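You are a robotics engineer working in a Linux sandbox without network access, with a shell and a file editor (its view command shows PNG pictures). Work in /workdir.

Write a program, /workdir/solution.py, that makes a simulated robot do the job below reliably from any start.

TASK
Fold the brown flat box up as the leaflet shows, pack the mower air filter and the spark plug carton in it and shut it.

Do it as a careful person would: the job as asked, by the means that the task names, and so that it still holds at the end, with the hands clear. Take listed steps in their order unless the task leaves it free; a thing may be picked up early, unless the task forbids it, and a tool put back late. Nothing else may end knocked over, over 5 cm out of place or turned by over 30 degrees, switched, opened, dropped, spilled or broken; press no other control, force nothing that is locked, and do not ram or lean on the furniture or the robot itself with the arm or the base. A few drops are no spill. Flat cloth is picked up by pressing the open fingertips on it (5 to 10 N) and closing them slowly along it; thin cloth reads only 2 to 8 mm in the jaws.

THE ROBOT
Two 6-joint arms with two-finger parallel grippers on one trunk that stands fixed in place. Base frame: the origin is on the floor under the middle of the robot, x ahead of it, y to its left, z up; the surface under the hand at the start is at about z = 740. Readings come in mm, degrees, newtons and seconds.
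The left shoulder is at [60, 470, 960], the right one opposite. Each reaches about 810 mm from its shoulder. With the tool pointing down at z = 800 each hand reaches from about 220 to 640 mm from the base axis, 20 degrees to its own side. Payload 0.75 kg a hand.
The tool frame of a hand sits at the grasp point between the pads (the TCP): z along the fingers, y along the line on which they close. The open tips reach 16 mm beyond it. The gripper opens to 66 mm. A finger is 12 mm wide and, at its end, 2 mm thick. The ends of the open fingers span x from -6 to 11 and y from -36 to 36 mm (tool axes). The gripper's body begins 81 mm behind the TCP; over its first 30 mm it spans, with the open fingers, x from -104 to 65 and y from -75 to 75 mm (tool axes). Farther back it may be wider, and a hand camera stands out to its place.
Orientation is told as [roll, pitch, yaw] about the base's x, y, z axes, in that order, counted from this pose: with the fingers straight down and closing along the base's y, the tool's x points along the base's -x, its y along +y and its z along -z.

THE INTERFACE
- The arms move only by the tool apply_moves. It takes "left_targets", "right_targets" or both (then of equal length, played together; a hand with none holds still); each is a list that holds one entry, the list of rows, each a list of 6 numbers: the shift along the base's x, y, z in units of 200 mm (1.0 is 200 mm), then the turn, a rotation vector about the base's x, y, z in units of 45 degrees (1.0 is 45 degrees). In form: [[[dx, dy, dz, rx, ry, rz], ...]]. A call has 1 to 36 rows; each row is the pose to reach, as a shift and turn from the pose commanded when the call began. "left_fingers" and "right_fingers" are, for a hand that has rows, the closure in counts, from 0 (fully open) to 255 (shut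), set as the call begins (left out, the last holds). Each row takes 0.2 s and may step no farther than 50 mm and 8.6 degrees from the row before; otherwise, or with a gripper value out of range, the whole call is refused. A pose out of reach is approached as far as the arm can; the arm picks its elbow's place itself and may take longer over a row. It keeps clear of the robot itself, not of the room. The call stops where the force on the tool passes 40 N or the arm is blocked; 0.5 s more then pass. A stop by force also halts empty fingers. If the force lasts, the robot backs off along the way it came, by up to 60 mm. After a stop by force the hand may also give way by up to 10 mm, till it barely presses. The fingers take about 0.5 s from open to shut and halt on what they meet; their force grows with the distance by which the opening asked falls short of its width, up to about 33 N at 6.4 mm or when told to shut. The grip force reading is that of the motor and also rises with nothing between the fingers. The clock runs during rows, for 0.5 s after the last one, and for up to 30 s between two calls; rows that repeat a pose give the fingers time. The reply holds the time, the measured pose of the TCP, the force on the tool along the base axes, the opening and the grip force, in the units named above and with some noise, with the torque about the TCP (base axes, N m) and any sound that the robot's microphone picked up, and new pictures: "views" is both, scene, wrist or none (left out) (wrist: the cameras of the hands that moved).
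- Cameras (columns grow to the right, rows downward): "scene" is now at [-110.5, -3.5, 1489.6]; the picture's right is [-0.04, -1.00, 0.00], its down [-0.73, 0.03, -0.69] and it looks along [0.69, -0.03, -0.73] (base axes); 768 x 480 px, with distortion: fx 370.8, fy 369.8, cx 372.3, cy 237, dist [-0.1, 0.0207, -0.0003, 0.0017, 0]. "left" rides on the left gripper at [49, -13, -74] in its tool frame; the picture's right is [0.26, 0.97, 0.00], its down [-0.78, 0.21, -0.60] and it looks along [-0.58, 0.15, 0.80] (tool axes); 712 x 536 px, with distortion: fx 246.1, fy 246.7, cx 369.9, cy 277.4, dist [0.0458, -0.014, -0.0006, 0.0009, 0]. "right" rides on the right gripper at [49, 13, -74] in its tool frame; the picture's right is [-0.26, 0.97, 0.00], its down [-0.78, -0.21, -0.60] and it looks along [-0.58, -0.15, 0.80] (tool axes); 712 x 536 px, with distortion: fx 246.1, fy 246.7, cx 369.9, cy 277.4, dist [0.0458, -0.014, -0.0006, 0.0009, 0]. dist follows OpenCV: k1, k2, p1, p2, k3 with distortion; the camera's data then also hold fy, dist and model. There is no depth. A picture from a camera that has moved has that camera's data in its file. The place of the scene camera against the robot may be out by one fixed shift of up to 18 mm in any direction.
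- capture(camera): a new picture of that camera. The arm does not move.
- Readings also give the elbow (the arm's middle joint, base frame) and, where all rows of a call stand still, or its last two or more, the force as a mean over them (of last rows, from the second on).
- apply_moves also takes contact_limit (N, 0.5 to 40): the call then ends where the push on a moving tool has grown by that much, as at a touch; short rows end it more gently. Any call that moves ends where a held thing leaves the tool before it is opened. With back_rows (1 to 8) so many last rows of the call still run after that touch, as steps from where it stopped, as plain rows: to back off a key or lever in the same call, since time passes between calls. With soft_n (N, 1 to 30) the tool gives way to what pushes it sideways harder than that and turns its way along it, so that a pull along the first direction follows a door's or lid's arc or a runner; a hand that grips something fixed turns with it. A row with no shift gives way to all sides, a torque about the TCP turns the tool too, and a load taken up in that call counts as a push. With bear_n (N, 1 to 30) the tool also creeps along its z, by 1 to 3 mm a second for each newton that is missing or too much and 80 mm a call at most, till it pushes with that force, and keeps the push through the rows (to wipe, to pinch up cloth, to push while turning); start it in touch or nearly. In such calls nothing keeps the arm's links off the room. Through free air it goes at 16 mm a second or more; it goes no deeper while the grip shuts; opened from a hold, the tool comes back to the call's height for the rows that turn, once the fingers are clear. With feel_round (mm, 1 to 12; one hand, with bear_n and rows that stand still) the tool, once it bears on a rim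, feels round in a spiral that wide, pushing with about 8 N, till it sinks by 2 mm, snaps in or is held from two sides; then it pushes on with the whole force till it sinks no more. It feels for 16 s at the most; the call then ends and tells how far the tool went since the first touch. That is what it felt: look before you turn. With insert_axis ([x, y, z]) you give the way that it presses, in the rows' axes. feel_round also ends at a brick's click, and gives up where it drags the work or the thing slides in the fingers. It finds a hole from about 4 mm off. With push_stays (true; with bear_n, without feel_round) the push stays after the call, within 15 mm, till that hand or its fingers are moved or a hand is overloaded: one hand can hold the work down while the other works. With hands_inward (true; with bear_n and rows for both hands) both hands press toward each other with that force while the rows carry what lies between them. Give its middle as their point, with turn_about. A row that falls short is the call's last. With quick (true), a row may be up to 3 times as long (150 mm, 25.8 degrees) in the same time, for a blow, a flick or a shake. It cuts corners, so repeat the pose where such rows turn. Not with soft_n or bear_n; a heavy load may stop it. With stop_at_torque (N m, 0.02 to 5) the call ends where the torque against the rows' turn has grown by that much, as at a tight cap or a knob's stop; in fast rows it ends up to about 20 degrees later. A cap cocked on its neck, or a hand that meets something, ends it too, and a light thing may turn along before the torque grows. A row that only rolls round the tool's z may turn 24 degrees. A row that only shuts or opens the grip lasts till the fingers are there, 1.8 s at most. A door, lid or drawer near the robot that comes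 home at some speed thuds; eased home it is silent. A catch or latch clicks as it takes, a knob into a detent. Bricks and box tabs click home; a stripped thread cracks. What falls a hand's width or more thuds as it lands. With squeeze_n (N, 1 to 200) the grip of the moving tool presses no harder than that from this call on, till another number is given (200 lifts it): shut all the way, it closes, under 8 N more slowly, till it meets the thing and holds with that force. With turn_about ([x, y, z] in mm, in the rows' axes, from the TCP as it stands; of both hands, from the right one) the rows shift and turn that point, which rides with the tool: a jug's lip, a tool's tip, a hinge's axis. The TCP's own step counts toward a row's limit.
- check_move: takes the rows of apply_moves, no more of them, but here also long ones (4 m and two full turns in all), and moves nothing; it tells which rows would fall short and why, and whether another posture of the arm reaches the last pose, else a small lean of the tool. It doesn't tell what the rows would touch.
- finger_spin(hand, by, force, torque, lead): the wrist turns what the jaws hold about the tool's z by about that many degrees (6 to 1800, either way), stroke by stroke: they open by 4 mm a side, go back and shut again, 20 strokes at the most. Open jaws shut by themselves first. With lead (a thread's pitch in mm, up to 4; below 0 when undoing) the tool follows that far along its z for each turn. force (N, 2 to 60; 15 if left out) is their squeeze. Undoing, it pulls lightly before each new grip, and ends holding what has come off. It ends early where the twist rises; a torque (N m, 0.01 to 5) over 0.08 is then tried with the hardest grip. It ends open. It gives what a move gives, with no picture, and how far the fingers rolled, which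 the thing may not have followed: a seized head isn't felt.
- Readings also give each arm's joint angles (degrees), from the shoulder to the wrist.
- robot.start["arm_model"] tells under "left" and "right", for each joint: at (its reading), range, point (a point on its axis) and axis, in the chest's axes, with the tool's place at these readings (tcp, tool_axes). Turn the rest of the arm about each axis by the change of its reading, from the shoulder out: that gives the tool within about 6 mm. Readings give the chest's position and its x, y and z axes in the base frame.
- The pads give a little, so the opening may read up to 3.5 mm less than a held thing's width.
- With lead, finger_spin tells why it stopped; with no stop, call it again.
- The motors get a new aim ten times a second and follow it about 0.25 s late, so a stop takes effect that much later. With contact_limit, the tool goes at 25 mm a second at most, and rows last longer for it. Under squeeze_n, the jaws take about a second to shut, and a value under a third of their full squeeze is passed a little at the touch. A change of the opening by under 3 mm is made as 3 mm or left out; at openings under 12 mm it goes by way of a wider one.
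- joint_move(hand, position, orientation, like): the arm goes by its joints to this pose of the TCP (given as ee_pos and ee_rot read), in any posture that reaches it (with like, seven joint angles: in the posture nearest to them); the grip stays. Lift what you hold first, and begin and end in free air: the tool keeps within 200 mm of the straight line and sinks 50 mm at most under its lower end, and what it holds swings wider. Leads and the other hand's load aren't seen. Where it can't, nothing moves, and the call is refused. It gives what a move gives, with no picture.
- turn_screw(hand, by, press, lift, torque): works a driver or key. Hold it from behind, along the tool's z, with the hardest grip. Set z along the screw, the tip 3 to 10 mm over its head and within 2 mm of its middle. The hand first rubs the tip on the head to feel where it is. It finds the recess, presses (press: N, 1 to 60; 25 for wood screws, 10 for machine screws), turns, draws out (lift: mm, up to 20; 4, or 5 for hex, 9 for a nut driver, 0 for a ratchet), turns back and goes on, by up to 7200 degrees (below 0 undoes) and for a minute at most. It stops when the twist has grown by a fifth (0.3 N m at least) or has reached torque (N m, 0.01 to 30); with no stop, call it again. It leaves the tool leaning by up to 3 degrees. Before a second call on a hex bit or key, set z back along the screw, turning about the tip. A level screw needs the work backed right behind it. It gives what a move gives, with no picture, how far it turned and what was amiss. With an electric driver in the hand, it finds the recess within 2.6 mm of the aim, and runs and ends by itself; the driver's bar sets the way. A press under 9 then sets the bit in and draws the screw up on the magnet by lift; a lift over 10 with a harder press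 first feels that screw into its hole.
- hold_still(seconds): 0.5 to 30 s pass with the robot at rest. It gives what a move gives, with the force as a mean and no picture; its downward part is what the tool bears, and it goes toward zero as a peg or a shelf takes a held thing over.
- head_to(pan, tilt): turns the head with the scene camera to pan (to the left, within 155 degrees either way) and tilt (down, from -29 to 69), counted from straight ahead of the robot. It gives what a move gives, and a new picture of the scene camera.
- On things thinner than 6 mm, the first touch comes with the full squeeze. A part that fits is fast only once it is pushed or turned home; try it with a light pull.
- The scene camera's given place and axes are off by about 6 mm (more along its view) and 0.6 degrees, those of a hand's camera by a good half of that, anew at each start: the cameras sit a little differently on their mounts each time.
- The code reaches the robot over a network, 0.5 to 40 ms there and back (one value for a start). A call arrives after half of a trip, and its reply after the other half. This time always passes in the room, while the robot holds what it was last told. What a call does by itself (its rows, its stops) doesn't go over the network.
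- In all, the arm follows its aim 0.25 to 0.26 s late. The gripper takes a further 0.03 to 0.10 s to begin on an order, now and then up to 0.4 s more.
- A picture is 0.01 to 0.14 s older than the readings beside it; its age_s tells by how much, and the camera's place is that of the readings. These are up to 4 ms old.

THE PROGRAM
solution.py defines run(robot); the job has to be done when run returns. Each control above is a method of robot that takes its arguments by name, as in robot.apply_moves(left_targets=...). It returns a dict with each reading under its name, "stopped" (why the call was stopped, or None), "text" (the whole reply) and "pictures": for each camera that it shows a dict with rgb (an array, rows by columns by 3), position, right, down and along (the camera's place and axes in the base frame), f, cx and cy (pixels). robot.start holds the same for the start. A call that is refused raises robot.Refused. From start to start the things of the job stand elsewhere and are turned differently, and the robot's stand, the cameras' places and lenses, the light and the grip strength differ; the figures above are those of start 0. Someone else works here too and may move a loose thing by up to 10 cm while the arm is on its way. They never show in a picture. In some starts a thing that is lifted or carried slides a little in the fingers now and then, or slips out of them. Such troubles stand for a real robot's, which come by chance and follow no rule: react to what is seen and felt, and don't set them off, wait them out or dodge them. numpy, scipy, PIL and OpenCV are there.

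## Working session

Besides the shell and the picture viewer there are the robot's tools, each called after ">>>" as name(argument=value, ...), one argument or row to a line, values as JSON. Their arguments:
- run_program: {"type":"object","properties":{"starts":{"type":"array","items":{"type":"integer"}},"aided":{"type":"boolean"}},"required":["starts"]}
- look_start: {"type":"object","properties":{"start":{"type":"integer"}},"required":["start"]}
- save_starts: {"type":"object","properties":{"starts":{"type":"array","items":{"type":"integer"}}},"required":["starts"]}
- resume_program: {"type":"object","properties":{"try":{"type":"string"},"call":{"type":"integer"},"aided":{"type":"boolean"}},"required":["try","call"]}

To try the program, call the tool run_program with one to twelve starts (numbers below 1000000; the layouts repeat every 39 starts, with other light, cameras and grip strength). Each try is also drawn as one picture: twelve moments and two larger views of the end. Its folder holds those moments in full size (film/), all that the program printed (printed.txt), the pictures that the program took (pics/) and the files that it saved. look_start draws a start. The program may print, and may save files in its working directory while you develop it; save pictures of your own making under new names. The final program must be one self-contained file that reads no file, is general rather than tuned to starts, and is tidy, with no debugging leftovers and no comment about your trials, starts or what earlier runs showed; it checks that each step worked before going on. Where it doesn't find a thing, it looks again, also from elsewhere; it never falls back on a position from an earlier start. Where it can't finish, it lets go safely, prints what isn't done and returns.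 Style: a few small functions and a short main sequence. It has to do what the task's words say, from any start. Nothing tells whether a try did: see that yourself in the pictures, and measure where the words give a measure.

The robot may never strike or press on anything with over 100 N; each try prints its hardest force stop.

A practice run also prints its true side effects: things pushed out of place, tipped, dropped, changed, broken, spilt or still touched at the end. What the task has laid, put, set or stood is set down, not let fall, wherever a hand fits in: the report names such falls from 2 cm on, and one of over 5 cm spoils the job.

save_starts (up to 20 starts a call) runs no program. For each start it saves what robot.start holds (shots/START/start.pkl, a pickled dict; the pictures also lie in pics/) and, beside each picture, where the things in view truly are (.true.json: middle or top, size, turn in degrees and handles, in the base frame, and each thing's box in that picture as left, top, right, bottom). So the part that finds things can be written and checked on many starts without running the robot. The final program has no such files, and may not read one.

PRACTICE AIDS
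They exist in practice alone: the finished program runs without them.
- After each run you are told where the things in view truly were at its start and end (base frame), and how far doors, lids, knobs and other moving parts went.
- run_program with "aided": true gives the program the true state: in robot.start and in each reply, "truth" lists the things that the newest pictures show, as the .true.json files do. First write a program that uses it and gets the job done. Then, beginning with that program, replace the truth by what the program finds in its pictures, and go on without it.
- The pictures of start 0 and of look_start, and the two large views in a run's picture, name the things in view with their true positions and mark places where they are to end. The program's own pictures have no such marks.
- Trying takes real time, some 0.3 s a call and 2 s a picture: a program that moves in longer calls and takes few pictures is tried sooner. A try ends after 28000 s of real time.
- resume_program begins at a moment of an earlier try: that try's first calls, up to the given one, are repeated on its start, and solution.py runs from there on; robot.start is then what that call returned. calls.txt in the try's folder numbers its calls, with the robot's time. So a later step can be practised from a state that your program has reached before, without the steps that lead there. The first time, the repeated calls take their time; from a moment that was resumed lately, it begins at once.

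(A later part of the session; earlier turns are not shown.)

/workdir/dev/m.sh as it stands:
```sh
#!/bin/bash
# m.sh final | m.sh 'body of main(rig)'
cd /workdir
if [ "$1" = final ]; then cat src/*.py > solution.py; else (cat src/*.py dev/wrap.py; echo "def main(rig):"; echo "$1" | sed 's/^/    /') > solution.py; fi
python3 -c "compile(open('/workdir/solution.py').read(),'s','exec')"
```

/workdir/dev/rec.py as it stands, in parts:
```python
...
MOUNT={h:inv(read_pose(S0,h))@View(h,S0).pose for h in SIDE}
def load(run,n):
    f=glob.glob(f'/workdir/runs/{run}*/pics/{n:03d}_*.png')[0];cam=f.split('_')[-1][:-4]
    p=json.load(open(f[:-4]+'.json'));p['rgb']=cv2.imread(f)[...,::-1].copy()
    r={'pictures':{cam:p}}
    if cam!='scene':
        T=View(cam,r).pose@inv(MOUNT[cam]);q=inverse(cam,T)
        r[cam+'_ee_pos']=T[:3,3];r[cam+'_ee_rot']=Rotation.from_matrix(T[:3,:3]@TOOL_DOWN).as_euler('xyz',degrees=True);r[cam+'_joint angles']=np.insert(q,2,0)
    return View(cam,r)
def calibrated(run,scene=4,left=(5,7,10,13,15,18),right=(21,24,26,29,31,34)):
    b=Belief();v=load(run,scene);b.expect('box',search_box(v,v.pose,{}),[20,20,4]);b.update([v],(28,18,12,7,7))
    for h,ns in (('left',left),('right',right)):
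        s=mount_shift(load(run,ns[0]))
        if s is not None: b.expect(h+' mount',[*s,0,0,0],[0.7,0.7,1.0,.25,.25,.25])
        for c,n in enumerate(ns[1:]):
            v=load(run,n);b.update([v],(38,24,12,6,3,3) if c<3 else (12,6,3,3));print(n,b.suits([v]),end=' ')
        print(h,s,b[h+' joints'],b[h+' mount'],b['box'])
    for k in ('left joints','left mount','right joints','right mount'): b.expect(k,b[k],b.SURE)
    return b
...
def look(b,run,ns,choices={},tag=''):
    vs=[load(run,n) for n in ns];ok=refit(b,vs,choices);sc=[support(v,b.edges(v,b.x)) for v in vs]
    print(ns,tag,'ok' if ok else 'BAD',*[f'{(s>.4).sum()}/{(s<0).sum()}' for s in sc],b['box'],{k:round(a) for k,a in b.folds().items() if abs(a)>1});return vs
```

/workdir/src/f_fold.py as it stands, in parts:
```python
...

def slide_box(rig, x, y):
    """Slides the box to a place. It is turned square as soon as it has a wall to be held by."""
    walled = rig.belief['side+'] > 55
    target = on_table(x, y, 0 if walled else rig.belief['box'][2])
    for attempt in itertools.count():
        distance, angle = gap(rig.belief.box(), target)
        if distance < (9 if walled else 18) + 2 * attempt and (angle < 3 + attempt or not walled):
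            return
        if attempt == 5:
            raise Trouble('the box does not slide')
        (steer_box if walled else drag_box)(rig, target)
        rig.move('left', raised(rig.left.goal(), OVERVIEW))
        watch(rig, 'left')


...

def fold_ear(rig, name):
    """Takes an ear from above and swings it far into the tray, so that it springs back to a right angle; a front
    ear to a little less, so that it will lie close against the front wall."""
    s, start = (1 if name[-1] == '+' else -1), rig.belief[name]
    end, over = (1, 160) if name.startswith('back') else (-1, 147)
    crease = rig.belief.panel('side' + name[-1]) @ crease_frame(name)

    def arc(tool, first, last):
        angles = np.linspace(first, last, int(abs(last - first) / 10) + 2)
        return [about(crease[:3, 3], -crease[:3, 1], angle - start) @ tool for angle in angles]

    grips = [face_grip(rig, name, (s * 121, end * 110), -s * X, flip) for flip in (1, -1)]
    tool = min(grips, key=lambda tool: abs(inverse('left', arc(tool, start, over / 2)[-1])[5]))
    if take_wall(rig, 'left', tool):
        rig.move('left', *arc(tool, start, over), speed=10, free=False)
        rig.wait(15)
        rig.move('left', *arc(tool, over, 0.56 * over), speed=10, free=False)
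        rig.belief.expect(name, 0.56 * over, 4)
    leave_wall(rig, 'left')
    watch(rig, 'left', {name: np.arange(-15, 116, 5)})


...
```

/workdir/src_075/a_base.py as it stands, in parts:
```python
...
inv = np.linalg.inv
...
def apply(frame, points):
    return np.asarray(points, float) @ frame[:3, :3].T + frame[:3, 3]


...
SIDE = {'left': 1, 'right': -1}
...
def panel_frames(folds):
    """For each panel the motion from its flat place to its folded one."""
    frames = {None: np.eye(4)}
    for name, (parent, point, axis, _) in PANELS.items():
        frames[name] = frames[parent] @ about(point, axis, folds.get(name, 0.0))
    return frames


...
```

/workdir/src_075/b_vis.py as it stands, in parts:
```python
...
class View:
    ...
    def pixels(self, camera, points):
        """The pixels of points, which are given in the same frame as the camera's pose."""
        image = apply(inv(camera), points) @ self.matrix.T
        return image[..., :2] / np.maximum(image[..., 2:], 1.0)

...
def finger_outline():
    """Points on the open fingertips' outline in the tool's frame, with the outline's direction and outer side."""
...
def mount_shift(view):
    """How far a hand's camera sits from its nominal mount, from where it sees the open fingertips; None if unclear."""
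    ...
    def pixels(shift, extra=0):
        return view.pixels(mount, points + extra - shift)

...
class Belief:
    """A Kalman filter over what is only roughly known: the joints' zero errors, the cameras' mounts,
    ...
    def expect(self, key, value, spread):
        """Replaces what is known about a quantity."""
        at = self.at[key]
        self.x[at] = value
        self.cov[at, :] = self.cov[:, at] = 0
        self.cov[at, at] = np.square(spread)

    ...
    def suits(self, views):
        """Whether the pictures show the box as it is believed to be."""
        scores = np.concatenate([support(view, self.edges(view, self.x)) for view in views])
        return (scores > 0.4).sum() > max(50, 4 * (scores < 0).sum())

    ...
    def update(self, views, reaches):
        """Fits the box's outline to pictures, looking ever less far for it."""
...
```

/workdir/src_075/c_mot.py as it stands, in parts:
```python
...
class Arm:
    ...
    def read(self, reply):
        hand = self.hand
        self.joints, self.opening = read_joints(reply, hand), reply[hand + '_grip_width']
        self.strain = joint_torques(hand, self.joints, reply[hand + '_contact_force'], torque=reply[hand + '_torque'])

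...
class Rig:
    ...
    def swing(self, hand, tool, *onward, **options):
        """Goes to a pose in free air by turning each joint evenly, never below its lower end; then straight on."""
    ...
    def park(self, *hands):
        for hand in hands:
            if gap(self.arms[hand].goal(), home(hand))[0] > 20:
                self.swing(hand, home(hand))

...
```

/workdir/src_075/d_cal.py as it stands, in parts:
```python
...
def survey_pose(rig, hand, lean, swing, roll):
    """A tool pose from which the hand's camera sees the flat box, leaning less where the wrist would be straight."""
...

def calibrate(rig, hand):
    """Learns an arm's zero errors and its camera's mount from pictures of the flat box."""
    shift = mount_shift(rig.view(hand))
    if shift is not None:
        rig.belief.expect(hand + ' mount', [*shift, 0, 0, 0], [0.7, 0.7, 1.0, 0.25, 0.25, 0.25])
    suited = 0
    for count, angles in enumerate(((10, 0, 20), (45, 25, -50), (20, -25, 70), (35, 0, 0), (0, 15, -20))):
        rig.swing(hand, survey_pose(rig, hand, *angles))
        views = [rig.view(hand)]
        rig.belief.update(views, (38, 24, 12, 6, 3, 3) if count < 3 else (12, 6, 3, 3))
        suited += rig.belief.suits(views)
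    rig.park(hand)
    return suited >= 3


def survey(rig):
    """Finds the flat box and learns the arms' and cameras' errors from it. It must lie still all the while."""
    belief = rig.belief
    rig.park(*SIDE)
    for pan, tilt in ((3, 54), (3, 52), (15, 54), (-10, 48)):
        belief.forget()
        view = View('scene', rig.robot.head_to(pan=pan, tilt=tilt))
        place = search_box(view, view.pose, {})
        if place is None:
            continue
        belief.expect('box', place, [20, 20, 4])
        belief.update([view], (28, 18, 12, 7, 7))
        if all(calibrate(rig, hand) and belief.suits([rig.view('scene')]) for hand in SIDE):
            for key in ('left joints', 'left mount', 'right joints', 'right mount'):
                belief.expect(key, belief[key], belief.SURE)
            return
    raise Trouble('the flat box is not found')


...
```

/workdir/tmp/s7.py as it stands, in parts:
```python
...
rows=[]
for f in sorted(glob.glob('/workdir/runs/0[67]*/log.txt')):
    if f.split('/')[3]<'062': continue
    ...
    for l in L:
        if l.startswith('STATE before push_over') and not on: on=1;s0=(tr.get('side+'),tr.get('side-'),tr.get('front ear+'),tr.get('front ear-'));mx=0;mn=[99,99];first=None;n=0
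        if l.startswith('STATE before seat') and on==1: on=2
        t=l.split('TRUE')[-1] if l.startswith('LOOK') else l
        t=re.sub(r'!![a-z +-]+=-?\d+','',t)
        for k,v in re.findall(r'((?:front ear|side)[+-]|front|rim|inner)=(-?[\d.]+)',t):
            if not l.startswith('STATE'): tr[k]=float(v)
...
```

```bash
cd /workdir; grep CAL runs/077_start113/log.txt runs/072_start113/log.txt runs/077_start200/log.txt| cut -c1-200; grep -n '^  r.* P 10 ' runs/077_start113/log.txt | head -5 | cut -c1-200;  sed -n '/before push_over/,/before seat/p' runs/072_start113/log.txt | cut -c1-200
cat > tmp/s8.py <<'E'
import sys,glob,re,numpy as np
exec(open('/workdir/src/a_base.py').read())
rows=[]
for f in sorted(glob.glob('/workdir/runs/0[67]*/log.txt')):
    if f.split('/')[3]<'064': continue
    L=open(f).read().splitlines();tr={};on=0;out=[];hd=[];stage=''
    for l in L:
        if l.startswith('STATE before'): stage=l.split()[2]
        if l.startswith('STATE before push_over') and not on: on=1;n=0;s0=(tr.get('side+'),tr.get('side-'))
        if l.startswith('STATE before seat') and on==1: on=2
        t=l.split('TRUE')[-1] if l.startswith('LOOK') else l
        t=re.sub(r'!![a-z +-]+=-?\d+','',t)
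        for k,v in re.findall(r'((?:front ear|side)[+-]|front|rim|inner)=(-?[\d.]+)',t):
            if not l.startswith('STATE'): tr[k]=float(v)
        if l.startswith('  r') and ' P 10 ' in l and stage in('fold_ear','slide_box') and not on: hd.append(float(re.findall(r'\[(.*?)\]',l)[0].split()[2]))
        if on==1 and l.startswith('  r'):
            n+=1
            if n in (2,3,4,7,8):
                p=np.array(re.findall(r'\[(.*?)\]',l)[1].split(),float)
                F=panel_frames({k:tr.get(k,0) for k in ('front','rim','inner')})['inner'];q=apply(inv(F),p)
                out.append(f"{q[2]:4.1f}/{q[1]+184.7:2.0f} ({tr['front']:.1f},{tr['rim']:.0f})")
    if on and s0[0]: print(f.split('/')[3][:12].ljust(12),s0,'hold z',hd[::2],*out)
E
python3 tmp/s8.py
```

```text
runs/077_start113/log.txt:CAL left True [ 0.   0.2 -0.2 -2.7 -2.3 -2.6] [ 3.3 -2.3 -9.4 -0.2 -0.1  0. ] [411.5 123.8  -9.6] B[399, 118, 741]-10
runs/077_start113/log.txt:CAL right True [-1.4  1.9 -1.8  0.5  3.4  0.5] [ 1.1  5.2 -6.8 -0.4 -0.1  0. ] [400.7 111.2 -11.3] B[399, 118, 741]-10
runs/072_start113/log.txt:CAL left True [ 0.   0.2 -0.2 -2.7 -2.3 -2.6] [ 3.4 -2.2 -9.6 -0.2 -0.1  0. ] [411.5 124.   -9.6] B[399, 118, 741]-10
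runs/072_start113/log.txt:CAL right True [-1.4  0.4 -0.4  0.4  3.5  0.4] [-2.4  6.8  1.2 -0.3 -0.1  0. ] [401.  112.1 -11.2] B[399, 118, 741]-10
runs/077_start200/log.txt:CAL left True [-0.4  0.1 -0.2  2.2 -1.2 -1.1] [-1.7 -0.1 -3.1  0.1  0.   0. ] [347.  193.9  29. ] B[342, 196, 741]29
runs/077_start200/log.txt:CAL right True [-1.3 -0.2 -0.   4.  -0.7  1. ] [-4.3 -2.   7.6  0.2 -0.3  0. ] [347.5 197.3  29.1] B[342, 196, 741]29
283:  r [ -52. -169.   -2.] e [-2. -1. -5.] P 10 F [-0.  0.  7.] w 0.0 t 612 
284:  r [ -52. -168.   -3.] e [-2. -0. -6.] P 10 F [-1. -3.  9.] w 0.0 t 613 
307:  r [  68. -170.   -4.] e [-2. -2. -7.] P 10 F [2. 2. 5.] w 0.0 t 713 
308:  r [  68. -170.   -4.] e [-2. -2. -7.] P 10 F [-0. -3.  9.] w 0.0 t 714 
366:  r [ -1. -90.  31.] [ -1. -52.  56.] e [-1. -3. -3.] P 10 F [-3. -6.  8.] w 45.9 t 891 front=95.6 rim=47.2 side+=77.3 front ear+=123.5 side-=74.4 front ear-=114.8
STATE before push_over  call 368 clock 792.6 real 1091
  r [  -2. -215.    7.] [  -1. -184.   51.] e [-1.  1.  1.] P 0 F [-4. -2.  4.] w 52.9 t 798 
  r [  3. -92.  34.] [  3. -69.  82.] e [ 3. -3. -0.] P 0 F [-3. -7.  5.] w 52.9 t 802 front=93.0 rim=10.6 inner=8.4 front ear+=106.3 front ear-=107.0
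  r [  3. -90.  34.] [  3. -59.  73.] e [ 3. -3. -0.] P 6 F [ 0. -3.  3.] w 50.0 t 804 front=93.6 rim=28.7 inner=12.2 front ear+=110.8 front ear-=111.4
  r [  1. -93.  34.] [  2. -55.  59.] e [ 2. -7. -0.] P 10 F [ -5. -14.  16.] w 45.1 t 806 rim=54.1 inner=15.8 front ear+=107.8 front ear-=107.9
  r [ -0. -94.  32.] [ -0. -75.  85.] e [-0. -2. -1.] P 0 F [-0.  0.  3.] w 55.9 t 809 front=79.2 rim=32.1 inner=4.8 front ear+=87.2 front ear-=87.9
  r [  0. -88.  30.] [  1. -59.  78.] e [ 1. -3. -5.] P 0 F [-1. -4. -4.] w 55.9 t 811 front=91.3 rim=34.6 front ear+=95.7 front ear-=95.7
  r [ -0. -90.  35.] [  0. -61.  61.] e [ 0. -5.  0.] P 10 F [-3. -8. 11.] w 38.9 t 813 rim=46.7 inner=18.5 side+=80.8 front ear+=98.9 side-=80.8 front ear-=98.9
  r [ -0. -90.  31.] [ -0. -70.  49.] e [-0. -4. -3.] P 24 F [ 4.  3. 16.] w 27.0 g 6 t 814 front=77.5 rim=91.3 inner=16.0 side+=90.2 front ear+=90.6 side-=90.3 front ear-=91.5
  r [  1. -91.  33.] [  1. -52.  43.] e [ 1. -6. -2.] P 12 F [ -4. -10.  13.] w 40.7 t 824 front=88.0 rim=92.5 side+=91.6 front ear+=98.2 side-=91.6 front ear-=98.0
  r [  2. -88.  38.] [  1. -48.  38.] e [ 2. -2.  5.] P 12 F [ -5. -13.  18.] w 40.0 t 826 rim=89.6 inner=25.9 front ear+=96.8 front ear-=96.8
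  l [ 0. 35. 50.] e [ 1. -2.  2.] P 0 F [ 3. -3. -5.] w 0.0 t 828 B[307, 99, 741]1 front=89.7 rim=98.0 inner=39.1 side+=90.1 front ear+=90.2 side-=90.5 front ear-=90.8
  l [ -0.  36. 112.] e [-1.  2.  2.] P 0 F [-1. -1. -4.] w 0.0 t 830 front ear+=89.6 front ear-=90.1
  l [ 25. 303. 243.] e [-1. -1. -1.] P 0 F [ 1.  0. -4.] w 0.0 t 835 B[307, 98, 741]1
  r [ -0. -85.  21.] [ -0. -46.  21.] e [-0. -1.  1.] P 3 F [-4. -8.  6.] w 38.9 t 837 inner=36.3
STOP stopped in row 3 (right hand): the held thing left the tool; the commanded pose is now the measured one
  r [ -2. -86.  12.] [ -2. -55.  12.] e [-2. -2. -1.] P 3 F [-2. -3.  4.] w 31.4 t 840 B[306, 99, 741]1 rim=97.1 inner=54.1
STATE before seat_inner_wall  call 386 clock 839.5 real 1176
064_start46  (80.3, 82.8) hold z [4.0, 5.0]  0.5/20 (92.6,12)  1.6/24 (92.6,31)  1.7/27 (92.6,56)  1.6/32 (91.6,52)  1.9/35 (79.5,93)
064_start50  (82.2, 83.9) hold z [6.0, 7.0]  0.0/22 (92.1,13)  0.3/25 (92.1,33)  0.7/29 (92.1,59) -0.1/32 (90.8,65)  1.2/41 (87.9,97)
064_start68  (82.0, 83.6) hold z [5.0, 5.0]  0.6/19 (92.2,13)  1.0/24 (92.2,32)  0.8/26 (92.2,56)  1.3/31 (91.3,57)  1.5/34 (80.1,91)
064_start75  (82.5, 80.5) hold z [6.0, 6.0]  0.7/19 (92.4,12)  1.9/21 (92.4,28)  1.3/26 (92.4,60)  1.6/28 (89.6,61)  0.8/33 (80.1,94)
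065_start44  (82.9, 83.4) hold z [7.0, 7.0]  0.1/19 (92.1,13) -0.0/24 (92.1,35) -0.6/28 (92.1,60)  0.3/31 (91.1,63) -0.5/42 (88.4,98)
065_start45  (83.3, 83.6) hold z [6.0, 7.0] -2.8/24 (93.0,17) -2.5/26 (93.0,40) -0.2/28 (91.5,52) -0.4/33 (91.2,54)  3.1/39 (87.2,88)
065_start54  (80.4, 80.4) hold z [5.0, 5.0]  0.3/18 (93.0,12)  1.3/23 (93.0,29)  0.6/27 (93.0,53)  0.8/31 (91.6,48)  0.9/35 (82.6,88)
065_start60  (80.0, 82.7) hold z [6.0, 6.0] -0.8/22 (93.2,14) -0.1/24 (93.2,33)  0.2/27 (92.4,52)  0.6/30 (91.4,50)  0.9/34 (82.6,81)
065_start70  (83.4, 82.4) hold z [6.0, 6.0] -0.2/19 (92.2,13) -0.1/22 (92.2,33)  0.7/26 (91.4,55)  0.9/28 (88.5,60)  1.1/38 (85.9,86)
065_start71  (82.1, 81.8) hold z [5.0, 5.0]  0.5/17 (92.3,12)  1.2/22 (92.3,31)  1.2/28 (92.3,58)  1.3/33 (91.6,54)  1.1/34 (78.5,94)
065_start73  (81.0, 83.0) hold z [6.0, 6.0]  2.7/19 (92.2,11)  3.4/24 (92.2,30)  1.3/26 (92.2,58)  2.0/30 (91.4,58)  0.6/31 (79.3,93)
066_start44  (81.9, 83.2) hold z [7.0, 7.0] -0.3/20 (92.2,12)  0.5/24 (92.2,34)  0.1/28 (92.2,55) -0.2/31 (89.8,59)  0.3/38 (86.6,92)
066_start69  (81.4, 83.2) hold z [6.0, 7.0] -1.3/20 (92.6,14) -0.9/23 (92.6,33) -0.7/27 (92.6,56)  0.5/31 (91.5,55)  0.5/35 (82.4,91)
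066_start70  (80.8, 82.2) hold z [6.0, 7.0] -0.8/20 (92.6,12)  0.1/22 (92.6,32) -0.0/27 (92.6,54)  0.2/30 (91.0,55)  0.9/34 (82.2,83)
066_start71  (82.4, 81.2) hold z [6.0, 6.0]  0.3/19 (92.5,12)  1.4/24 (92.5,32)  0.4/28 (92.5,59)  0.3/33 (91.5,56)  0.4/35 (81.8,93)
067_start78  (78.3, 83.9) hold z [6.0, 6.0] -1.7/20 (93.0,14) -0.3/23 (93.0,32)  0.6/28 (93.0,59) -0.4/31 (91.8,58)  0.6/37 (83.3,94)
067_start79  (79.0, 81.6) hold z [6.0, 7.0] -1.5/18 (93.1,12) -0.9/21 (93.1,30)  0.1/26 (93.1,55)  1.0/31 (91.8,46)  0.4/35 (81.3,81)
067_start80  (82.8, 82.6) hold z [6.0, 6.0]  0.4/19 (92.2,13)  0.2/23 (92.2,34)  0.6/27 (92.2,59)  1.4/31 (91.3,58)  0.5/35 (81.7,92)
067_start86  (82.2, 82.9) hold z [6.0, 5.0] -0.0/20 (92.4,13) -0.6/23 (92.4,33)  0.9/27 (91.8,57)  0.8/30 (90.0,59)  1.2/34 (81.6,87)
067_start87  (82.7, 84.0) hold z [6.0, 8.0] -0.5/18 (90.6,18) -0.3/23 (91.7,32) -0.7/25 (91.7,54) -0.2/30 (91.0,57)  0.2/37 (84.5,89)
067_start88  (83.6, 82.1) hold z [6.0, 6.0] -0.1/20 (92.1,12)  0.5/21 (92.1,31)  0.3/26 (92.1,60)  1.2/29 (88.5,64)  0.8/34 (81.2,92)
067_start90  (82.6, 82.5) hold z [6.0, 6.0] -0.2/18 (92.1,13)  0.3/21 (92.1,32)  0.3/26 (92.1,58)  0.4/29 (90.2,60)  1.2/35 (82.8,93)
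067_start91  (82.3, 83.7) hold z [5.0, 5.0] -0.1/20 (91.9,13)  1.2/21 (91.9,30)  1.3/26 (91.9,60)  1.1/31 (91.1,60)  1.5/34 (82.1,94)
068_start100 (81.1, 82.8) hold z [6.0, 6.0]  1.1/18 (92.3,12)  0.3/22 (92.3,30)  1.0/27 (92.3,57)  0.7/31 (91.6,53)  0.7/34 (81.5,94)
068_start101 (81.9, 81.8) hold z [5.0, 5.0]  1.7/18 (92.3,12)  1.9/21 (92.3,28)  1.3/26 (92.3,58)  1.5/32 (91.6,54)  1.0/32 (78.9,94)
068_start102 (78.0, 81.7) hold z [5.0, 6.0] -1.2/22 (93.6,12) -0.4/26 (96.1,26)  0.1/31 (96.8,56) -0.1/35 (94.4,56)  0.6/41 (89.5,71)
068_start103 (82.8, 83.7) hold z [5.0, 6.0] -0.8/20 (92.0,13)  1.0/23 (92.0,34)  0.3/28 (92.0,59)  1.0/32 (91.1,62)  1.0/40 (87.5,98)
068_start92  (81.0, 83.4) hold z [6.0, 7.0] -0.8/20 (92.4,13) -0.3/23 (92.4,32)  0.1/27 (91.8,60)  0.6/31 (90.1,61)  0.1/35 (82.4,89)
068_start95  (82.5, 83.9) hold z [6.0, 6.0]  0.3/21 (92.1,12) -0.1/24 (92.1,33) -0.0/27 (91.4,55) -0.1/30 (89.2,61)  0.8/34 (83.0,81)
068_start98  (82.1, 81.9) hold z [5.0, 5.0] -0.8/22 (92.7,13)  0.6/26 (92.7,36)  0.5/29 (91.9,52)  0.9/31 (89.9,56)  1.6/38 (86.6,91)
072_start105 (82.9, 79.1) hold z [3.0, 2.0]  0.8/19 (92.4,12)  2.3/24 (93.2,30)  2.7/27 (93.2,57)  3.1/32 (91.7,51)  2.9/34 (79.7,94)
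072_start106 (83.2, 81.2) hold z [6.0, 6.0]  0.1/20 (92.5,13)  0.9/24 (92.5,33)  0.5/28 (92.5,59)  0.7/31 (91.2,60)  1.4/36 (83.0,92)
072_start111 (80.8, 81.9) hold z [5.0, 5.0] -1.7/21 (93.4,14) -0.8/24 (93.4,35)  0.5/28 (92.7,56)  0.2/31 (91.6,48)  1.2/37 (83.1,86)
072_start113 (79.9, 80.2) hold z [4.0, 4.0] -0.1/21 (93.0,11)  1.0/24 (93.6,29)  1.8/29 (93.6,54)  1.7/32 (91.3,47)  1.9/32 (77.5,91)
072_start115 (81.9, 82.0) hold z [5.0, 5.0]  0.3/20 (92.5,13)  1.0/25 (92.5,34)  0.7/29 (92.5,58)  1.5/32 (91.4,56)  1.2/36 (81.2,89)
072_start116 (82.0, 80.8) hold z [6.0, 6.0]  1.5/20 (92.6,12)  2.0/22 (92.6,30)  0.8/27 (92.6,56)  0.6/31 (91.7,52) -0.2/32 (78.5,93)
072_start94  (82.6, 78.9) hold z [5.0, 5.0] -0.8/21 (93.7,14)  0.1/27 (93.7,34)  1.1/29 (93.1,63)  1.4/33 (91.1,54)  1.8/35 (83.3,93)
074_start136 (79.3, 82.2) hold z [6.0, 6.0] -0.2/20 (92.9,12)  0.2/24 (93.6,32)  0.1/28 (93.6,61)  1.0/31 (91.8,50)  0.6/36 (81.6,93)
074_start143 (82.2, 83.4) hold z [6.0, 5.0] -1.5/19 (92.4,14) -0.5/22 (92.4,36) -0.4/25 (91.4,50) -0.2/30 (90.1,53)  1.7/37 (86.3,75)
074_start155 (84.2, 82.0) hold z [7.0, 6.0]  1.1/20 (91.8,12)  1.1/23 (91.8,32) -0.6/27 (91.8,57)  0.7/29 (86.4,65) -0.4/37 (84.1,91)
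074_start157 (80.1, 80.0) hold z [6.0, 6.0] -0.5/19 (93.8,12) -0.2/23 (94.5,29)  0.4/29 (93.9,60)  0.4/32 (91.8,46)  0.8/35 (79.6,91)
074_start158 (83.7, 81.1) hold z [6.0, 6.0] -0.4/19 (92.5,14) -0.2/22 (92.5,32)  0.3/25 (91.5,45)  0.0/29 (88.3,49)  0.9/37 (86.0,78)
074_start161 (82.9, 80.3) hold z [6.0, 6.0]  0.5/21 (92.6,12)  1.0/22 (92.6,31)  0.6/27 (92.6,56)  1.4/32 (91.5,54)  0.1/33 (80.5,91)
074_start162 (83.4, 79.8) hold z [6.0, 7.0] -2.7/20 (93.0,14) -1.5/23 (93.0,31) -1.1/29 (93.0,56) -0.9/33 (91.7,50)  0.8/38 (81.8,92)
074_start171 (83.6, 82.9) hold z [6.0, 6.0] -0.4/18 (92.0,13)  0.5/23 (92.0,31)  1.1/27 (92.0,62)  1.2/31 (91.2,62)  0.9/34 (80.3,94)
074_start177 (81.7, 82.9) hold z [6.0, 6.0] -1.8/21 (92.7,14) -0.8/23 (92.7,32)  0.1/28 (91.9,55) -0.3/31 (90.5,55)  0.3/35 (82.4,80)
074_start187 (83.2, 81.4) hold z [6.0, 7.0]  0.2/19 (92.4,13)  0.4/22 (92.4,31)  0.9/26 (92.4,59)  0.2/31 (91.3,59)  0.6/34 (80.9,93)
074_start188 (81.8, 81.9) hold z [6.0, 6.0] -0.1/19 (92.7,12)  0.2/23 (92.7,34) -0.2/26 (92.7,56)  0.5/31 (91.5,53) -0.1/34 (81.0,90)
074_start190 (84.8, 81.3) hold z [6.0, 6.0]  1.8/20 (91.6,13)  1.1/23 (91.6,34)  0.4/26 (91.6,54)  0.4/28 (88.5,61)  0.5/36 (84.9,90)
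076_start200 (80.0, 83.6) hold z [6.0, 7.0]  0.8/20 (92.8,13)  0.8/22 (92.8,31)  0.1/26 (92.8,57)  0.9/29 (91.2,54) -0.4/33 (80.2,93)
077_start102 (80.5, 82.0) hold z [5.0, 6.0] -0.7/25 (93.5,14)  0.3/26 (93.5,32)  0.8/31 (93.5,61)  0.9/32 (91.4,57)  1.5/36 (82.5,93)
077_start113 (80.8, 82.3) hold z [-2.0, -4.0]  4.6/20 (91.7,10)  6.3/33 (96.6,16)  8.5/29 (95.6,47)  8.2/35 (93.8,43)  8.2/45 (93.8,45)
077_start157 (81.7, 82.8) hold z [6.0, 7.0] -0.7/21 (92.8,14) -0.2/24 (92.8,35)  0.6/27 (92.8,57)  0.8/31 (91.5,54)  0.4/35 (82.3,92)
077_start162 (82.6, 82.1) hold z [6.0, 7.0] -3.3/23 (93.0,15) -2.4/26 (93.0,36)  0.1/28 (92.1,55) -0.5/33 (91.4,53)  1.7/39 (84.6,86)
077_start200 (83.0, 83.3) hold z [6.0, 7.0]  0.6/21 (92.0,12)  1.5/22 (92.0,31)  0.1/26 (92.0,54)  0.6/27 (86.1,60)  0.2/33 (80.1,81)
077_start224 (82.8, 82.6) hold z [5.0, 4.0]  2.3/19 (91.8,11)  2.6/23 (91.8,30)  2.1/27 (91.8,60)  2.2/33 (91.4,58)  2.0/32 (78.7,94)
```

```bash
cd /workdir; cat > tmp/m1.py <<'E'
exec(open('/workdir/dev/rec.py').read())
T=[]
for R in ('077_start113','072_start113'):
    for h,ns in (('left',(5,7,10,13,15,18)),('right',(21,24,26,29,31,34))):
        fs=sorted(glob.glob(f'/workdir/runs/{R}/pics/*_{h}.png'))[1:7];ns=[int(f.split('/')[-1][:3]) for f in fs]
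        print(R,h,[mount_shift(load(R,n)) for n in ns])
        if h=='right':
            v=load(R,ns[0]);s=mount_shift(v);im=v.rgb.clip(0,255).astype(np.uint8)[...,::-1].copy();im=((im/255)**.5*255).astype(np.uint8)
            im=cv2.resize(im,None,fx=3,fy=3,interpolation=cv2.INTER_CUBIC)
            for sh,c in ((np.zeros(3),(255,0,0)),(s,(0,255,0))):
                if sh is not None:
                    for p in v.pixels(MOUNT[h],finger_outline()[0]-sh): cv2.circle(im,tuple((p*3+1).round().astype(int)),2,c,-1)
            T.append(im[500:1200,600:1700])
cv2.imwrite('/workdir/tmp/v.png',np.vstack(T))
E
python3 tmp/m1.py
```

```text
077_start113 left [array([ 3. , -1.4, -8.2]), array([ 3. , -1.5, -8.2]), array([ 3. , -1.5, -8.3]), array([ 3. , -1.4, -8.3]), array([ 3. , -1.5, -8.2]), array([ 3.1, -1.5, -8.3])]
077_start113 right [None, array([-3.4,  6. ,  2.4]), array([-3.4,  6. ,  2.6]), array([-3.4,  6. ,  2.5]), array([-3.4,  6. ,  2.5]), array([-3.4,  6. ,  2.5])]
072_start113 left [array([ 3. , -1.4, -8.2]), array([ 3. , -1.5, -8.2]), array([ 3. , -1.5, -8.3]), array([ 3. , -1.4, -8.2]), array([ 3. , -1.4, -8.2]), array([ 3. , -1.5, -8.2])]
072_start113 right [None, array([-3.4,  6. ,  2.4]), array([-3.4,  6.1,  2.6]), array([-3.4,  6. ,  2.5]), array([-3.4,  6. ,  2.5]), array([-3.4,  6. ,  2.4])]
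```

View /workdir/tmp/v.png

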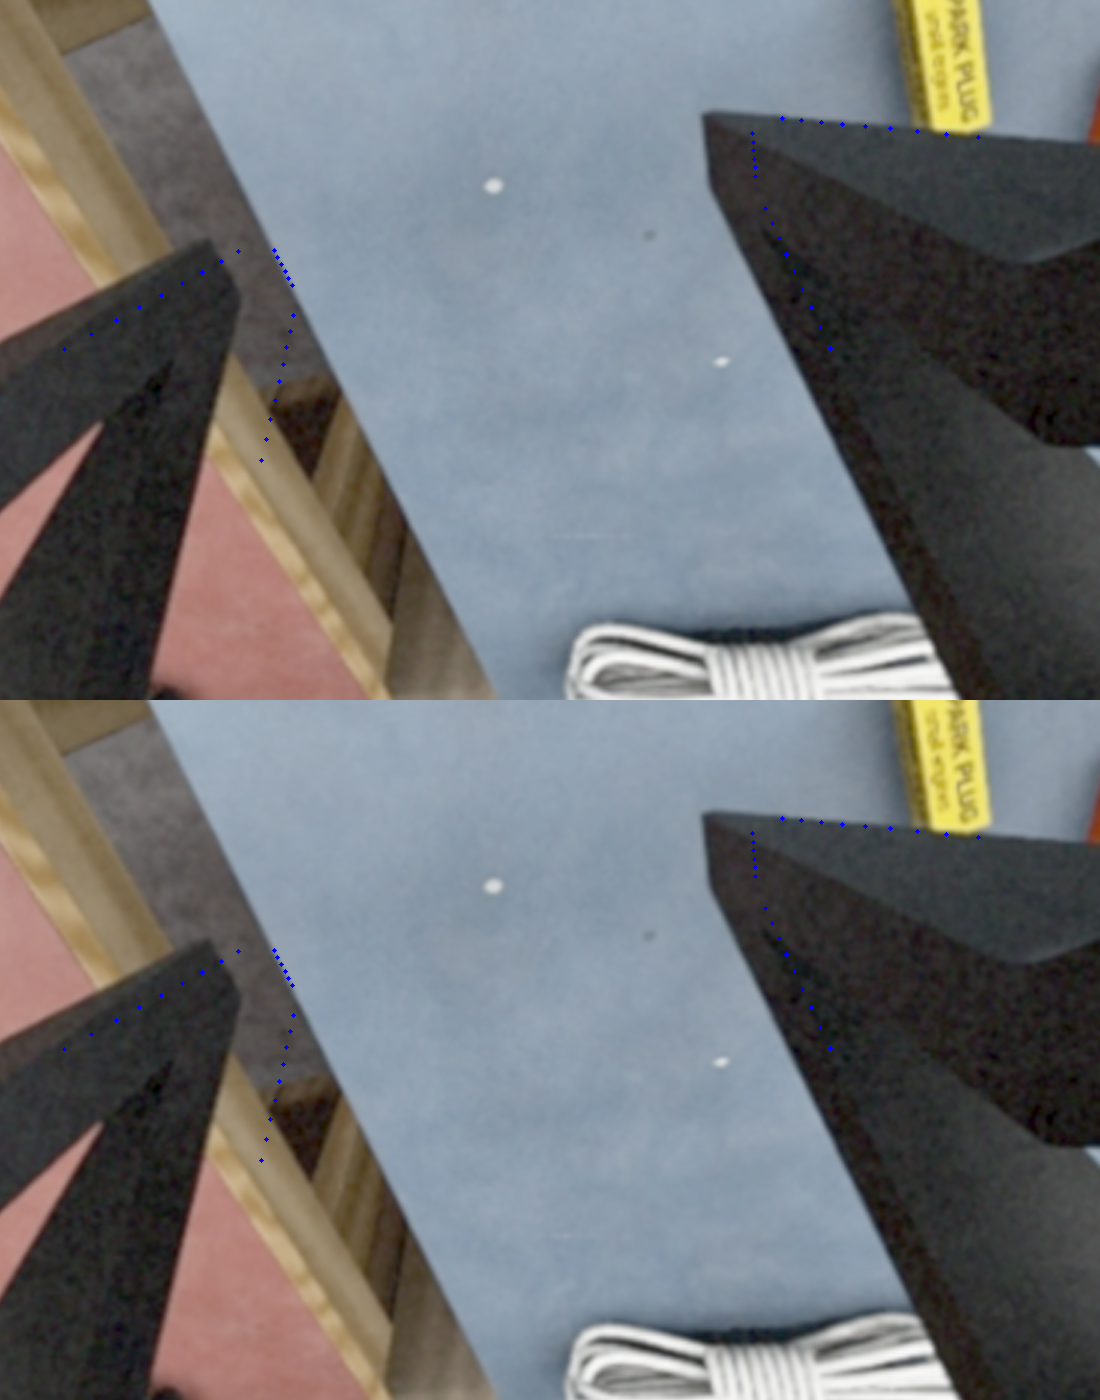

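```bash
cd /workdir; cat > tmp/m2.py <<'E'
exec(open('/workdir/dev/rec.py').read())
for d in sorted(glob.glob('/workdir/runs/07[23457]_*')+glob.glob('/workdir/runs/06[78]_*')):
    R=d.split('/')[-1]
    if not glob.glob(d+'/pics/005_left.png'): continue
    for h in SIDE:
        fs=sorted(glob.glob(f'{d}/pics/*_{h}.png'))[1:7];ns=[int(f.split('/')[-1][:3]) for f in fs]
        try: S=[mount_shift(load(R+'/../'+R,n)) for n in ns]
        except Exception as e: print(R,h,e);continue
        ok=[s for s in S[1:] if s is not None];m=np.median(ok,0) if ok else np.zeros(3)
        dev=[None if s is None else round(float(np.abs(s-m).max()),1) for s in S]
        if any(x is None or x>0.4 for x in dev): print(R,h,m,dev)
print('end')
E
sed -i "s#glob.glob(f'/workdir/runs/{run}\*/pics#glob.glob(f'/workdir/runs/{run}/pics#" dev/rec.py; sed -i "s#R+'/../'+R#R#" tmp/m2.py; time python3 tmp/m2.py
```

```text
067_start91 right [-3.5 -3.   2.5] [0.6, 0.1, 0.1, 0.1, 0.1, 0.0]
072_start105 right [0.4 0.  0.4] [3.6, 0.0, 0.0, 0.0, 0.0, 0.1]
072_start113 right [-3.4  6.   2.5] [None, 0.0, 0.2, 0.0, 0.1, 0.0]
075_start224 right [-0.1 -1.6 -3.8] [1.3, 0.0, 0.0, 0.0, 0.1, 0.0]
077_start113 right [-3.4  6.   2.5] [None, 0.1, 0.1, 0.1, 0.0, 0.0]
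077_start224 right [-0.1 -1.6 -3.8] [1.4, 0.0, 0.0, 0.0, 0.1, 0.0]
end
real	1m27.485s
user	1m11.101s
sys	0m14.923s
```

```bash
cd /workdir; python3 - <<'E'
p='src/d_cal.py';s=open(p).read()
old=s[s.index("def calibrate"):s.index("def survey(rig)")]
new='''def calibrate(rig, hand):
    """Learns an arm's zero errors and its camera's mount from pictures of the flat box and the fingertips."""
    views, suited = [], 0
    for angles in ((10, 0, 20), (45, 25, -50), (20, -25, 70), (35, 0, 0), (0, 15, -20)):
        rig.swing(hand, survey_pose(rig, hand, *angles))
        views.append(rig.view(hand))
    rig.park(hand)
    shifts = [shift for shift in map(mount_shift, views) if shift is not None]
    if not shifts:
        return False
    rig.belief.expect(hand + ' mount', [*np.median(shifts, 0), 0, 0, 0], [0.7, 0.7, 1.0, 0.25, 0.25, 0.25])
    for count, view in enumerate(views):
        rig.belief.update([view], (38, 24, 12, 6, 3, 3) if count < 3 else (12, 6, 3, 3))
        suited += rig.belief.suits([view])
    return suited >= 3


'''
open(p,'w').write(s.replace(old,new))
E
cat > tmp/r201.py <<'E'
exec(open('/workdir/dev/rec.py').read())
b=Belief();R='075_start200'
for n,fr,box in ((389,0,[313.3,98.1,-.3]),(408,0,[310.2,100.1,-.4]),(429,46,[309.3,105.4,-1]),(437,46,[309.2,104.7,-1]),(466,60,[300,110,0]),(478,60,[310,110,0])):
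    b.x,b.cov=pickle.load(open('/workdir/tmp/b200.pkl','rb'));b.expect('front',fr,3);b.expect('box',box,[3,3,1])
    look(b,R,(n,n+1),{'side+':np.arange(60,91,5),'side-':np.arange(60,91,5),**({'front':np.arange(50,90,10)} if n>440 else {})})
E
python3 tmp/r201.py; sed -n 395,440p runs/075_start200/calls.txt | tr '\n' ';'; grep -n 'hold_still' runs/075_start200/calls.txt | tail -12
```

```text
(389, 390)  ok 250/3 150/1 [313.3  98.3  -0.2] {'side+': 82, 'front ear+': 90, 'back ear+': 91, 'side-': 83, 'front ear-': 83, 'back ear-': 87}
(408, 409)  ok 244/3 201/0 [310.3 100.2  -0.4] {'side+': 82, 'front ear+': 90, 'back ear+': 91, 'side-': 82, 'front ear-': 83, 'back ear-': 87}
(429, 430)  ok 260/1 185/1 [309. 105.  -1.] {'front': 47, 'side+': 81, 'front ear+': 90, 'back ear+': 91, 'side-': 80, 'front ear-': 83, 'back ear-': 87}
(437, 438)  ok 202/0 162/0 [308.9 104.3  -1. ] {'front': 47, 'side+': 81, 'front ear+': 90, 'back ear+': 91, 'side-': 83, 'front ear-': 83, 'back ear-': 87}
(466, 467)  BAD 110/90 91/62 [315.8 141.3  -2. ] {'front': 85, 'side+': 55, 'front ear+': 90, 'back ear+': 91, 'side-': 60, 'front ear-': 83, 'back ear-': 87}
(478, 479)  BAD 116/107 72/66 [325.9 140.3   0.9] {'front': 77, 'side+': 73, 'front ear+': 90, 'back ear+': 91, 'side-': 78, 'front ear-': 83, 'back ear-': 87}
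395 840.5 s apply_moves;396 841.7 s apply_moves;397 841.7 s capture;398 841.8 s capture;399 845.9 s apply_moves;400 850.3 s apply_moves;401 852.0 s apply_moves;402 854.2 s apply_moves;403 857.5 s apply_moves;404 859.3 s apply_moves;405 861.4 s apply_moves;406 862.8 s apply_moves;407 869.3 s hold_still;408 871.9 s apply_moves;409 873.8 s apply_moves;410 876.0 s apply_moves;411 877.9 s apply_moves;412 883.3 s apply_moves;413 884.9 s apply_moves;414 886.0 s apply_moves;415 887.4 s apply_moves;416 888.5 s apply_moves;417 889.8 s apply_moves;418 890.8 s apply_moves;419 892.5 s apply_moves;420 895.1 s hold_still;421 897.0 s apply_moves;422 898.0 s apply_moves;423 901.1 s apply_moves;424 903.5 s apply_moves;425 903.5 s capture;426 903.6 s capture;427 911.3 s apply_moves;428 912.9 s apply_moves;429 913.8 s apply_moves;430 914.8 s apply_moves;431 915.7 s apply_moves;432 916.7 s apply_moves;433 917.8 s apply_moves;434 919.6 s apply_moves;435 921.7 s apply_moves;436 924.5 s apply_moves;437 924.5 s capture;438 924.6 s capture;439 929.2 s apply_moves;440 930.7 s apply_moves;240:240 455.2 s hold_still
259:259 487.0 s hold_still
297:297 567.6 s hold_still
308:308 610.7 s hold_still
326:326 663.4 s hold_still
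336:336 704.7 s hold_still
363:363 772.0 s hold_still
383:383 818.8 s hold_still
407:407 869.3 s hold_still
420:420 895.1 s hold_still
499:499 1053.1 s hold_still
512:512 1078.9 s hold_still
```

```bash
cd /workdir; dev/m.sh "rig.belief.x,rig.belief.cov=pickle.load(open('/workdir/tmp/b200.pkl','rb'))
for a in rig.arms.values(): a.restart()
rig.left.press=20
note('START',tfolds(rig.reply));peek(rig,'right');peek(rig);note(tfolds(rig.reply))
rig.move('right',from_front(rig,[0,-190,170],lean=30));watch_front(rig)
push_over(rig)"
```

```text
(no output)
```

>>> resume_program(
  try="075_start200",
  call=398,
  aided=true,
)

```text
start 200: the program ran to its end; ended at 895 s after 27 calls; force stops 1, the hardest at 40 N; side effects: spares box inner is still touched; picture: runs/078_start200/film.png
truly, at the start (base frame, mm): brown flat box middle [342.0, 196.0, 741.0], turned 29.0 degrees; mower air filter middle [410.0, -107.0, 750.0], turned -73.0 degrees; brown flat box inside top [342.0, 197.0, 743.0], turned 29.0 degrees; spark plug carton middle [297.0, -127.0, 751.0], turned -179.0 degrees; brown flat box right side middle [444.0, 252.0, 741.0], turned to 0.0 degrees (shut 90.0, open 0.0); brown flat box right back ear middle [393.0, 344.0, 741.0], turned to 0.0 degrees (shut 90.0, open 0.0); brown flat box right front ear middle [496.0, 158.0, 741.0], turned to -0.0 degrees (shut 90.0, open 0.0); brown flat box back wall middle [291.0, 289.0, 741.0], turned to -0.0 degrees (shut 90.0, open 0.0); brown flat box left front ear middle [293.0, 45.0, 741.0], turned to -0.0 degrees (shut 90.0, open 0.0); brown flat box right lid wing middle [333.0, 431.0, 741.0], turned to 0.0 degrees (shut 90.0, open 0.0); leaflet middle [640.0, 102.0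, 873.0], turned -94.0 degrees; brown flat box inner wall middle [421.0, 54.0, 741.0], turned to 0.0 degrees (shut 90.0, open 0.0); brown flat box front wall middle [394.0, 103.0, 741.0], turned to -0.0 degrees (shut 90.0, open 0.0); brown flat box wall top middle [407.0, 78.0, 741.0], turned to -0.0 degrees (shut 90.0, open 0.0); brown flat box lid middle [242.0, 377.0, 741.0], turned to 0.0 degrees (shut 90.0, open 0.0); brown flat box left side middle [241.0, 139.0, 741.0], turned to 0.0 degrees (shut 90.0, open 0.0)
truly, at the end (base frame, mm): brown flat box middle [304.0, 105.0, 741.0], turned -1.0 degrees; mower air filter middle [471.0, -343.0, 750.0], turned -91.0 degrees; brown flat box inside top [304.0, 107.0, 743.0], turned -1.0 degrees; spark plug carton middle [278.0, -338.0, 751.0], turned 90.0 degrees; brown flat box inner wall middle [303.0, 43.0, 769.0], turned to 49.1 degrees (shut 90.0, open 0.0); brown flat box front wall middle [303.0, 24.0, 766.0], turned to 90.5 degrees (shut 90.0, open 0.0); brown flat box wall top middle [303.0, 27.0, 790.0], turned to 98.7 degrees (shut 90.0, open 0.0); brown flat box right front ear middle [365.0, 26.0, 765.0], turned to 90.0 degrees (shut 90.0, open 0.0); brown flat box right side middle [395.0, 104.0, 766.0], turned to 91.4 degrees (shut 90.0, open 0.0); brown flat box left side middle [213.0, 106.0, 766.0], turned to 91.5 degrees (shut 90.0, open 0.0); brown flat box right back ear middle [369.0, 183.0, 765.0], turned to 89.5 degrees (shut 90.0, open 0.0); brown flat box left back ear middle [242.0, 184.0, 765.0], turned to 89.5 degrees (shut 90.0, open 0.0); brown flat box back wall middle [306.0, 211.0, 741.0], turned to 0.0 degrees (shut 90.0, open 0.0); brown flat box lid flap middle [309.0, 409.0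, 742.0], turned to 0.0 degrees (shut 90.0, open 0.0); brown flat box lid middle [307.0, 312.0, 742.0], turned to -0.0 degrees (shut 90.0, open 0.0); brown flat box right lid wing middle [413.0, 314.0, 742.0], turned to 0.0 degrees (shut 90.0, open 0.0)
truly, parts that move: brown flat box right side turns from 90 (shut) to 0 (open) degrees: 0 at the start, 0 to 135.6 on the way, 91.4 at the end; brown flat box right back ear turns from 90 (shut) to 0 (open) degrees: 0 at the start, -2.4 to 152.4 on the way, 89.5 at the end; brown flat box right front ear turns from 90 (shut) to 0 (open) degrees: -0 at the start, -2.4 to 146.3 on the way, 90 at the end; brown flat box back wall turns from 90 (shut) to 0 (open) degrees: -0 at the start, -0.8 to 0.1 on the way, 0 at the end; brown flat box left front ear turns from 90 (shut) to 0 (open) degrees: -0 at the start, -15.9 to 145.8 on the way, 90 at the end; brown flat box right lid wing turns from 90 (shut) to 0 (open) degrees: 0 at the start, 0 to 0.1 on the way, 0 at the end; brown flat box inner wall turns from 90 (shut) to 0 (open) degrees: 0 at the start, 0 to 49.1 on the way, 49.1 at the end; brown flat box front wall turns from 90 (shut) to 0 (open) degrees: -0 at the start, -1.8 to 92.9 on the way, 90.5 at the end
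done
```

```bash
cd /workdir; cut -c1-230 runs/078_start200/log.txt
```

```text
START {'back': 0.0, 'back ear+': 89.5, 'back ear-': 89.5, 'side+': 80.7, 'side-': 81.9, 'inner': 1.3, 'front ear+': 87.4, 'front ear-': 87.1, 'front': 45.1, 'rim': 1.2, 'lid': -0.0, 'wing+': 0.0}
PEEK [0]  B[304, 104, 741]-1 F[471, -343, 750]-91 C[278, -338, 751]90 front=45.1 rim=1.2 inner=1.3 side+=80.7 front ear+=87.4 back ear+=89.5 side-=81.9 front ear-=87.1 back ear-=89.5
PEEK [1]  
{'back': 0.0, 'back ear+': 89.5, 'back ear-': 89.5, 'side+': 80.7, 'side-': 81.9, 'inner': 1.3, 'front ear+': 87.4, 'front ear-': 87.1, 'front': 45.1, 'rim': 1.2, 'lid': -0.0, 'wing+': 0.0}
  r [  -1. -198.  170.] [  -1. -177.  182.] e [-2.  2.  6.] P 0 F [3. 5. 0.] w 24.5 t 844 
  r [   2. -182.  148.] [   2. -159.  157.] e [ 2. -1.  2.] P 0 F [-3. -6. -1.] w 24.5 t 846 
LOOK [2, 3] ok 205/0 166/2 [309.2 104.7  -1. ] front=46 side+=82 front ear+=90 back ear+=91 side-=84 front ear-=83 back ear-=87 | TRUE B[304, 104, 741]-1  cpu 0.3
STATE before push_over  call 6 clock 845.5 real 8
  r [   0. -216.    5.] [   0. -186.   49.] e [ 0. -1. -2.] P 0 F [2. 1. 1.] w 53.6 t 851 
  r [  2. -89.  35.] [  1. -66.  83.] e [ 1. -1.  1.] P 0 F [-2. -8.  5.] w 53.4 t 855 front=92.7 rim=11.9 inner=9.4 front ear+=106.0 front ear-=108.1
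  r [  1. -89.  34.] [  1. -58.  73.] e [ 1. -2. -0.] P 6 F [ 0. -2.  2.] w 49.8 t 857 rim=31.7 inner=12.2 front ear+=107.6 front ear-=110.4
  r [  1. -91.  36.] [  1. -54.  60.] e [ 1. -5.  1.] P 10 F [ -4. -11.  14.] w 44.8 t 859 rim=56.5 inner=17.2 side+=81.8 front ear+=104.4 front ear-=104.6
  r [  0. -93.  33.] [  1. -75.  86.] e [ 0. -1. -0.] P 0 F [-0.  1.  3.] w 55.9 t 862 front=77.6 rim=33.5 inner=6.1 side+=80.9 front ear+=87.4 front ear-=87.1
  r [ -0. -87.  33.] [  0. -58.  81.] e [-0. -1. -2.] P 0 F [ 0. -2. -4.] w 55.9 t 864 front=88.6 rim=36.2 front ear+=91.9 front ear-=91.4
  r [ -1. -86.  36.] [ -1. -57.  62.] e [-1. -1.  1.] P 10 F [-1. -1.  7.] w 38.8 t 866 front=91.3 rim=55.3 inner=13.4 side+=82.3 front ear+=98.8 front ear-=98.8
  r [ -1. -88.  33.] [ -1. -69.  51.] e [-1. -3. -1.] P 24 F [ 4.  6. 13.] w 26.6 g 6 t 868 front=81.1 rim=91.4 inner=14.0 side+=89.6 front ear+=89.0 side-=89.6 front ear-=89.0
  r [  0. -90.  33.] [  0. -51.  43.] e [ 0. -5. -2.] P 12 F [-3. -9.  9.] w 41.0 t 877 front=90.8 rim=94.3 inner=14.7 side+=91.6 front ear+=97.7 side-=91.4 front ear-=96.9
  r [  1. -87.  30.] [  1. -49.  29.] e [ 1. -2. -3.] P 12 F [-2. -5.  6.] w 38.4 t 879 rim=98.9 inner=32.7 front ear+=93.1 front ear-=93.1
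  l [ 2. 34. 45.] e [-4.  1. -6.] P 0 F [ 5. -3. -5.] w 0.0 t 881 front ear+=92.4 front ear-=92.4
  l [  6.  36. 114.] e [3. 2. 4.] P 0 F [-1.  0. -3.] w 0.0 t 883 front ear+=91.8 front ear-=91.7
  l [ 25. 297. 244.] e [ 4.  1. -0.] P 0 F [ 0. -0. -3.] w 0.0 t 889 inner=33.9 front ear+=90.3 front ear-=90.2
  r [  2. -81.  26.] [  2. -43.  27.] e [1. 2. 7.] P 3 F [-3. -4.  6.] w 38.6 t 890 rim=98.2 inner=31.3
  r [  1. -82.  20.] [  0. -44.  20.] e [0. 1. 1.] P 10 F [-0.  1.  5.] w 38.4 t 891 inner=38.6
STOP stopped in row 4 (right hand): the held thing left the tool; the commanded pose is now the measured one
  r [  1. -80.  18.] [  1. -49.  19.] e [0. 4. 5.] P 3 F [-5. -9.  4.] w 31.2 t 894 B[304, 105, 741]-1 inner=47.3
  r [  1. -80.  16.] [  1. -50.  17.] e [1. 3. 3.] P 10 F [1. 3. 6.] w 30.8 t 895 inner=49.1
DONE
STATE before end call 26 clock 894.9 real 81
PEEK [4]  
```

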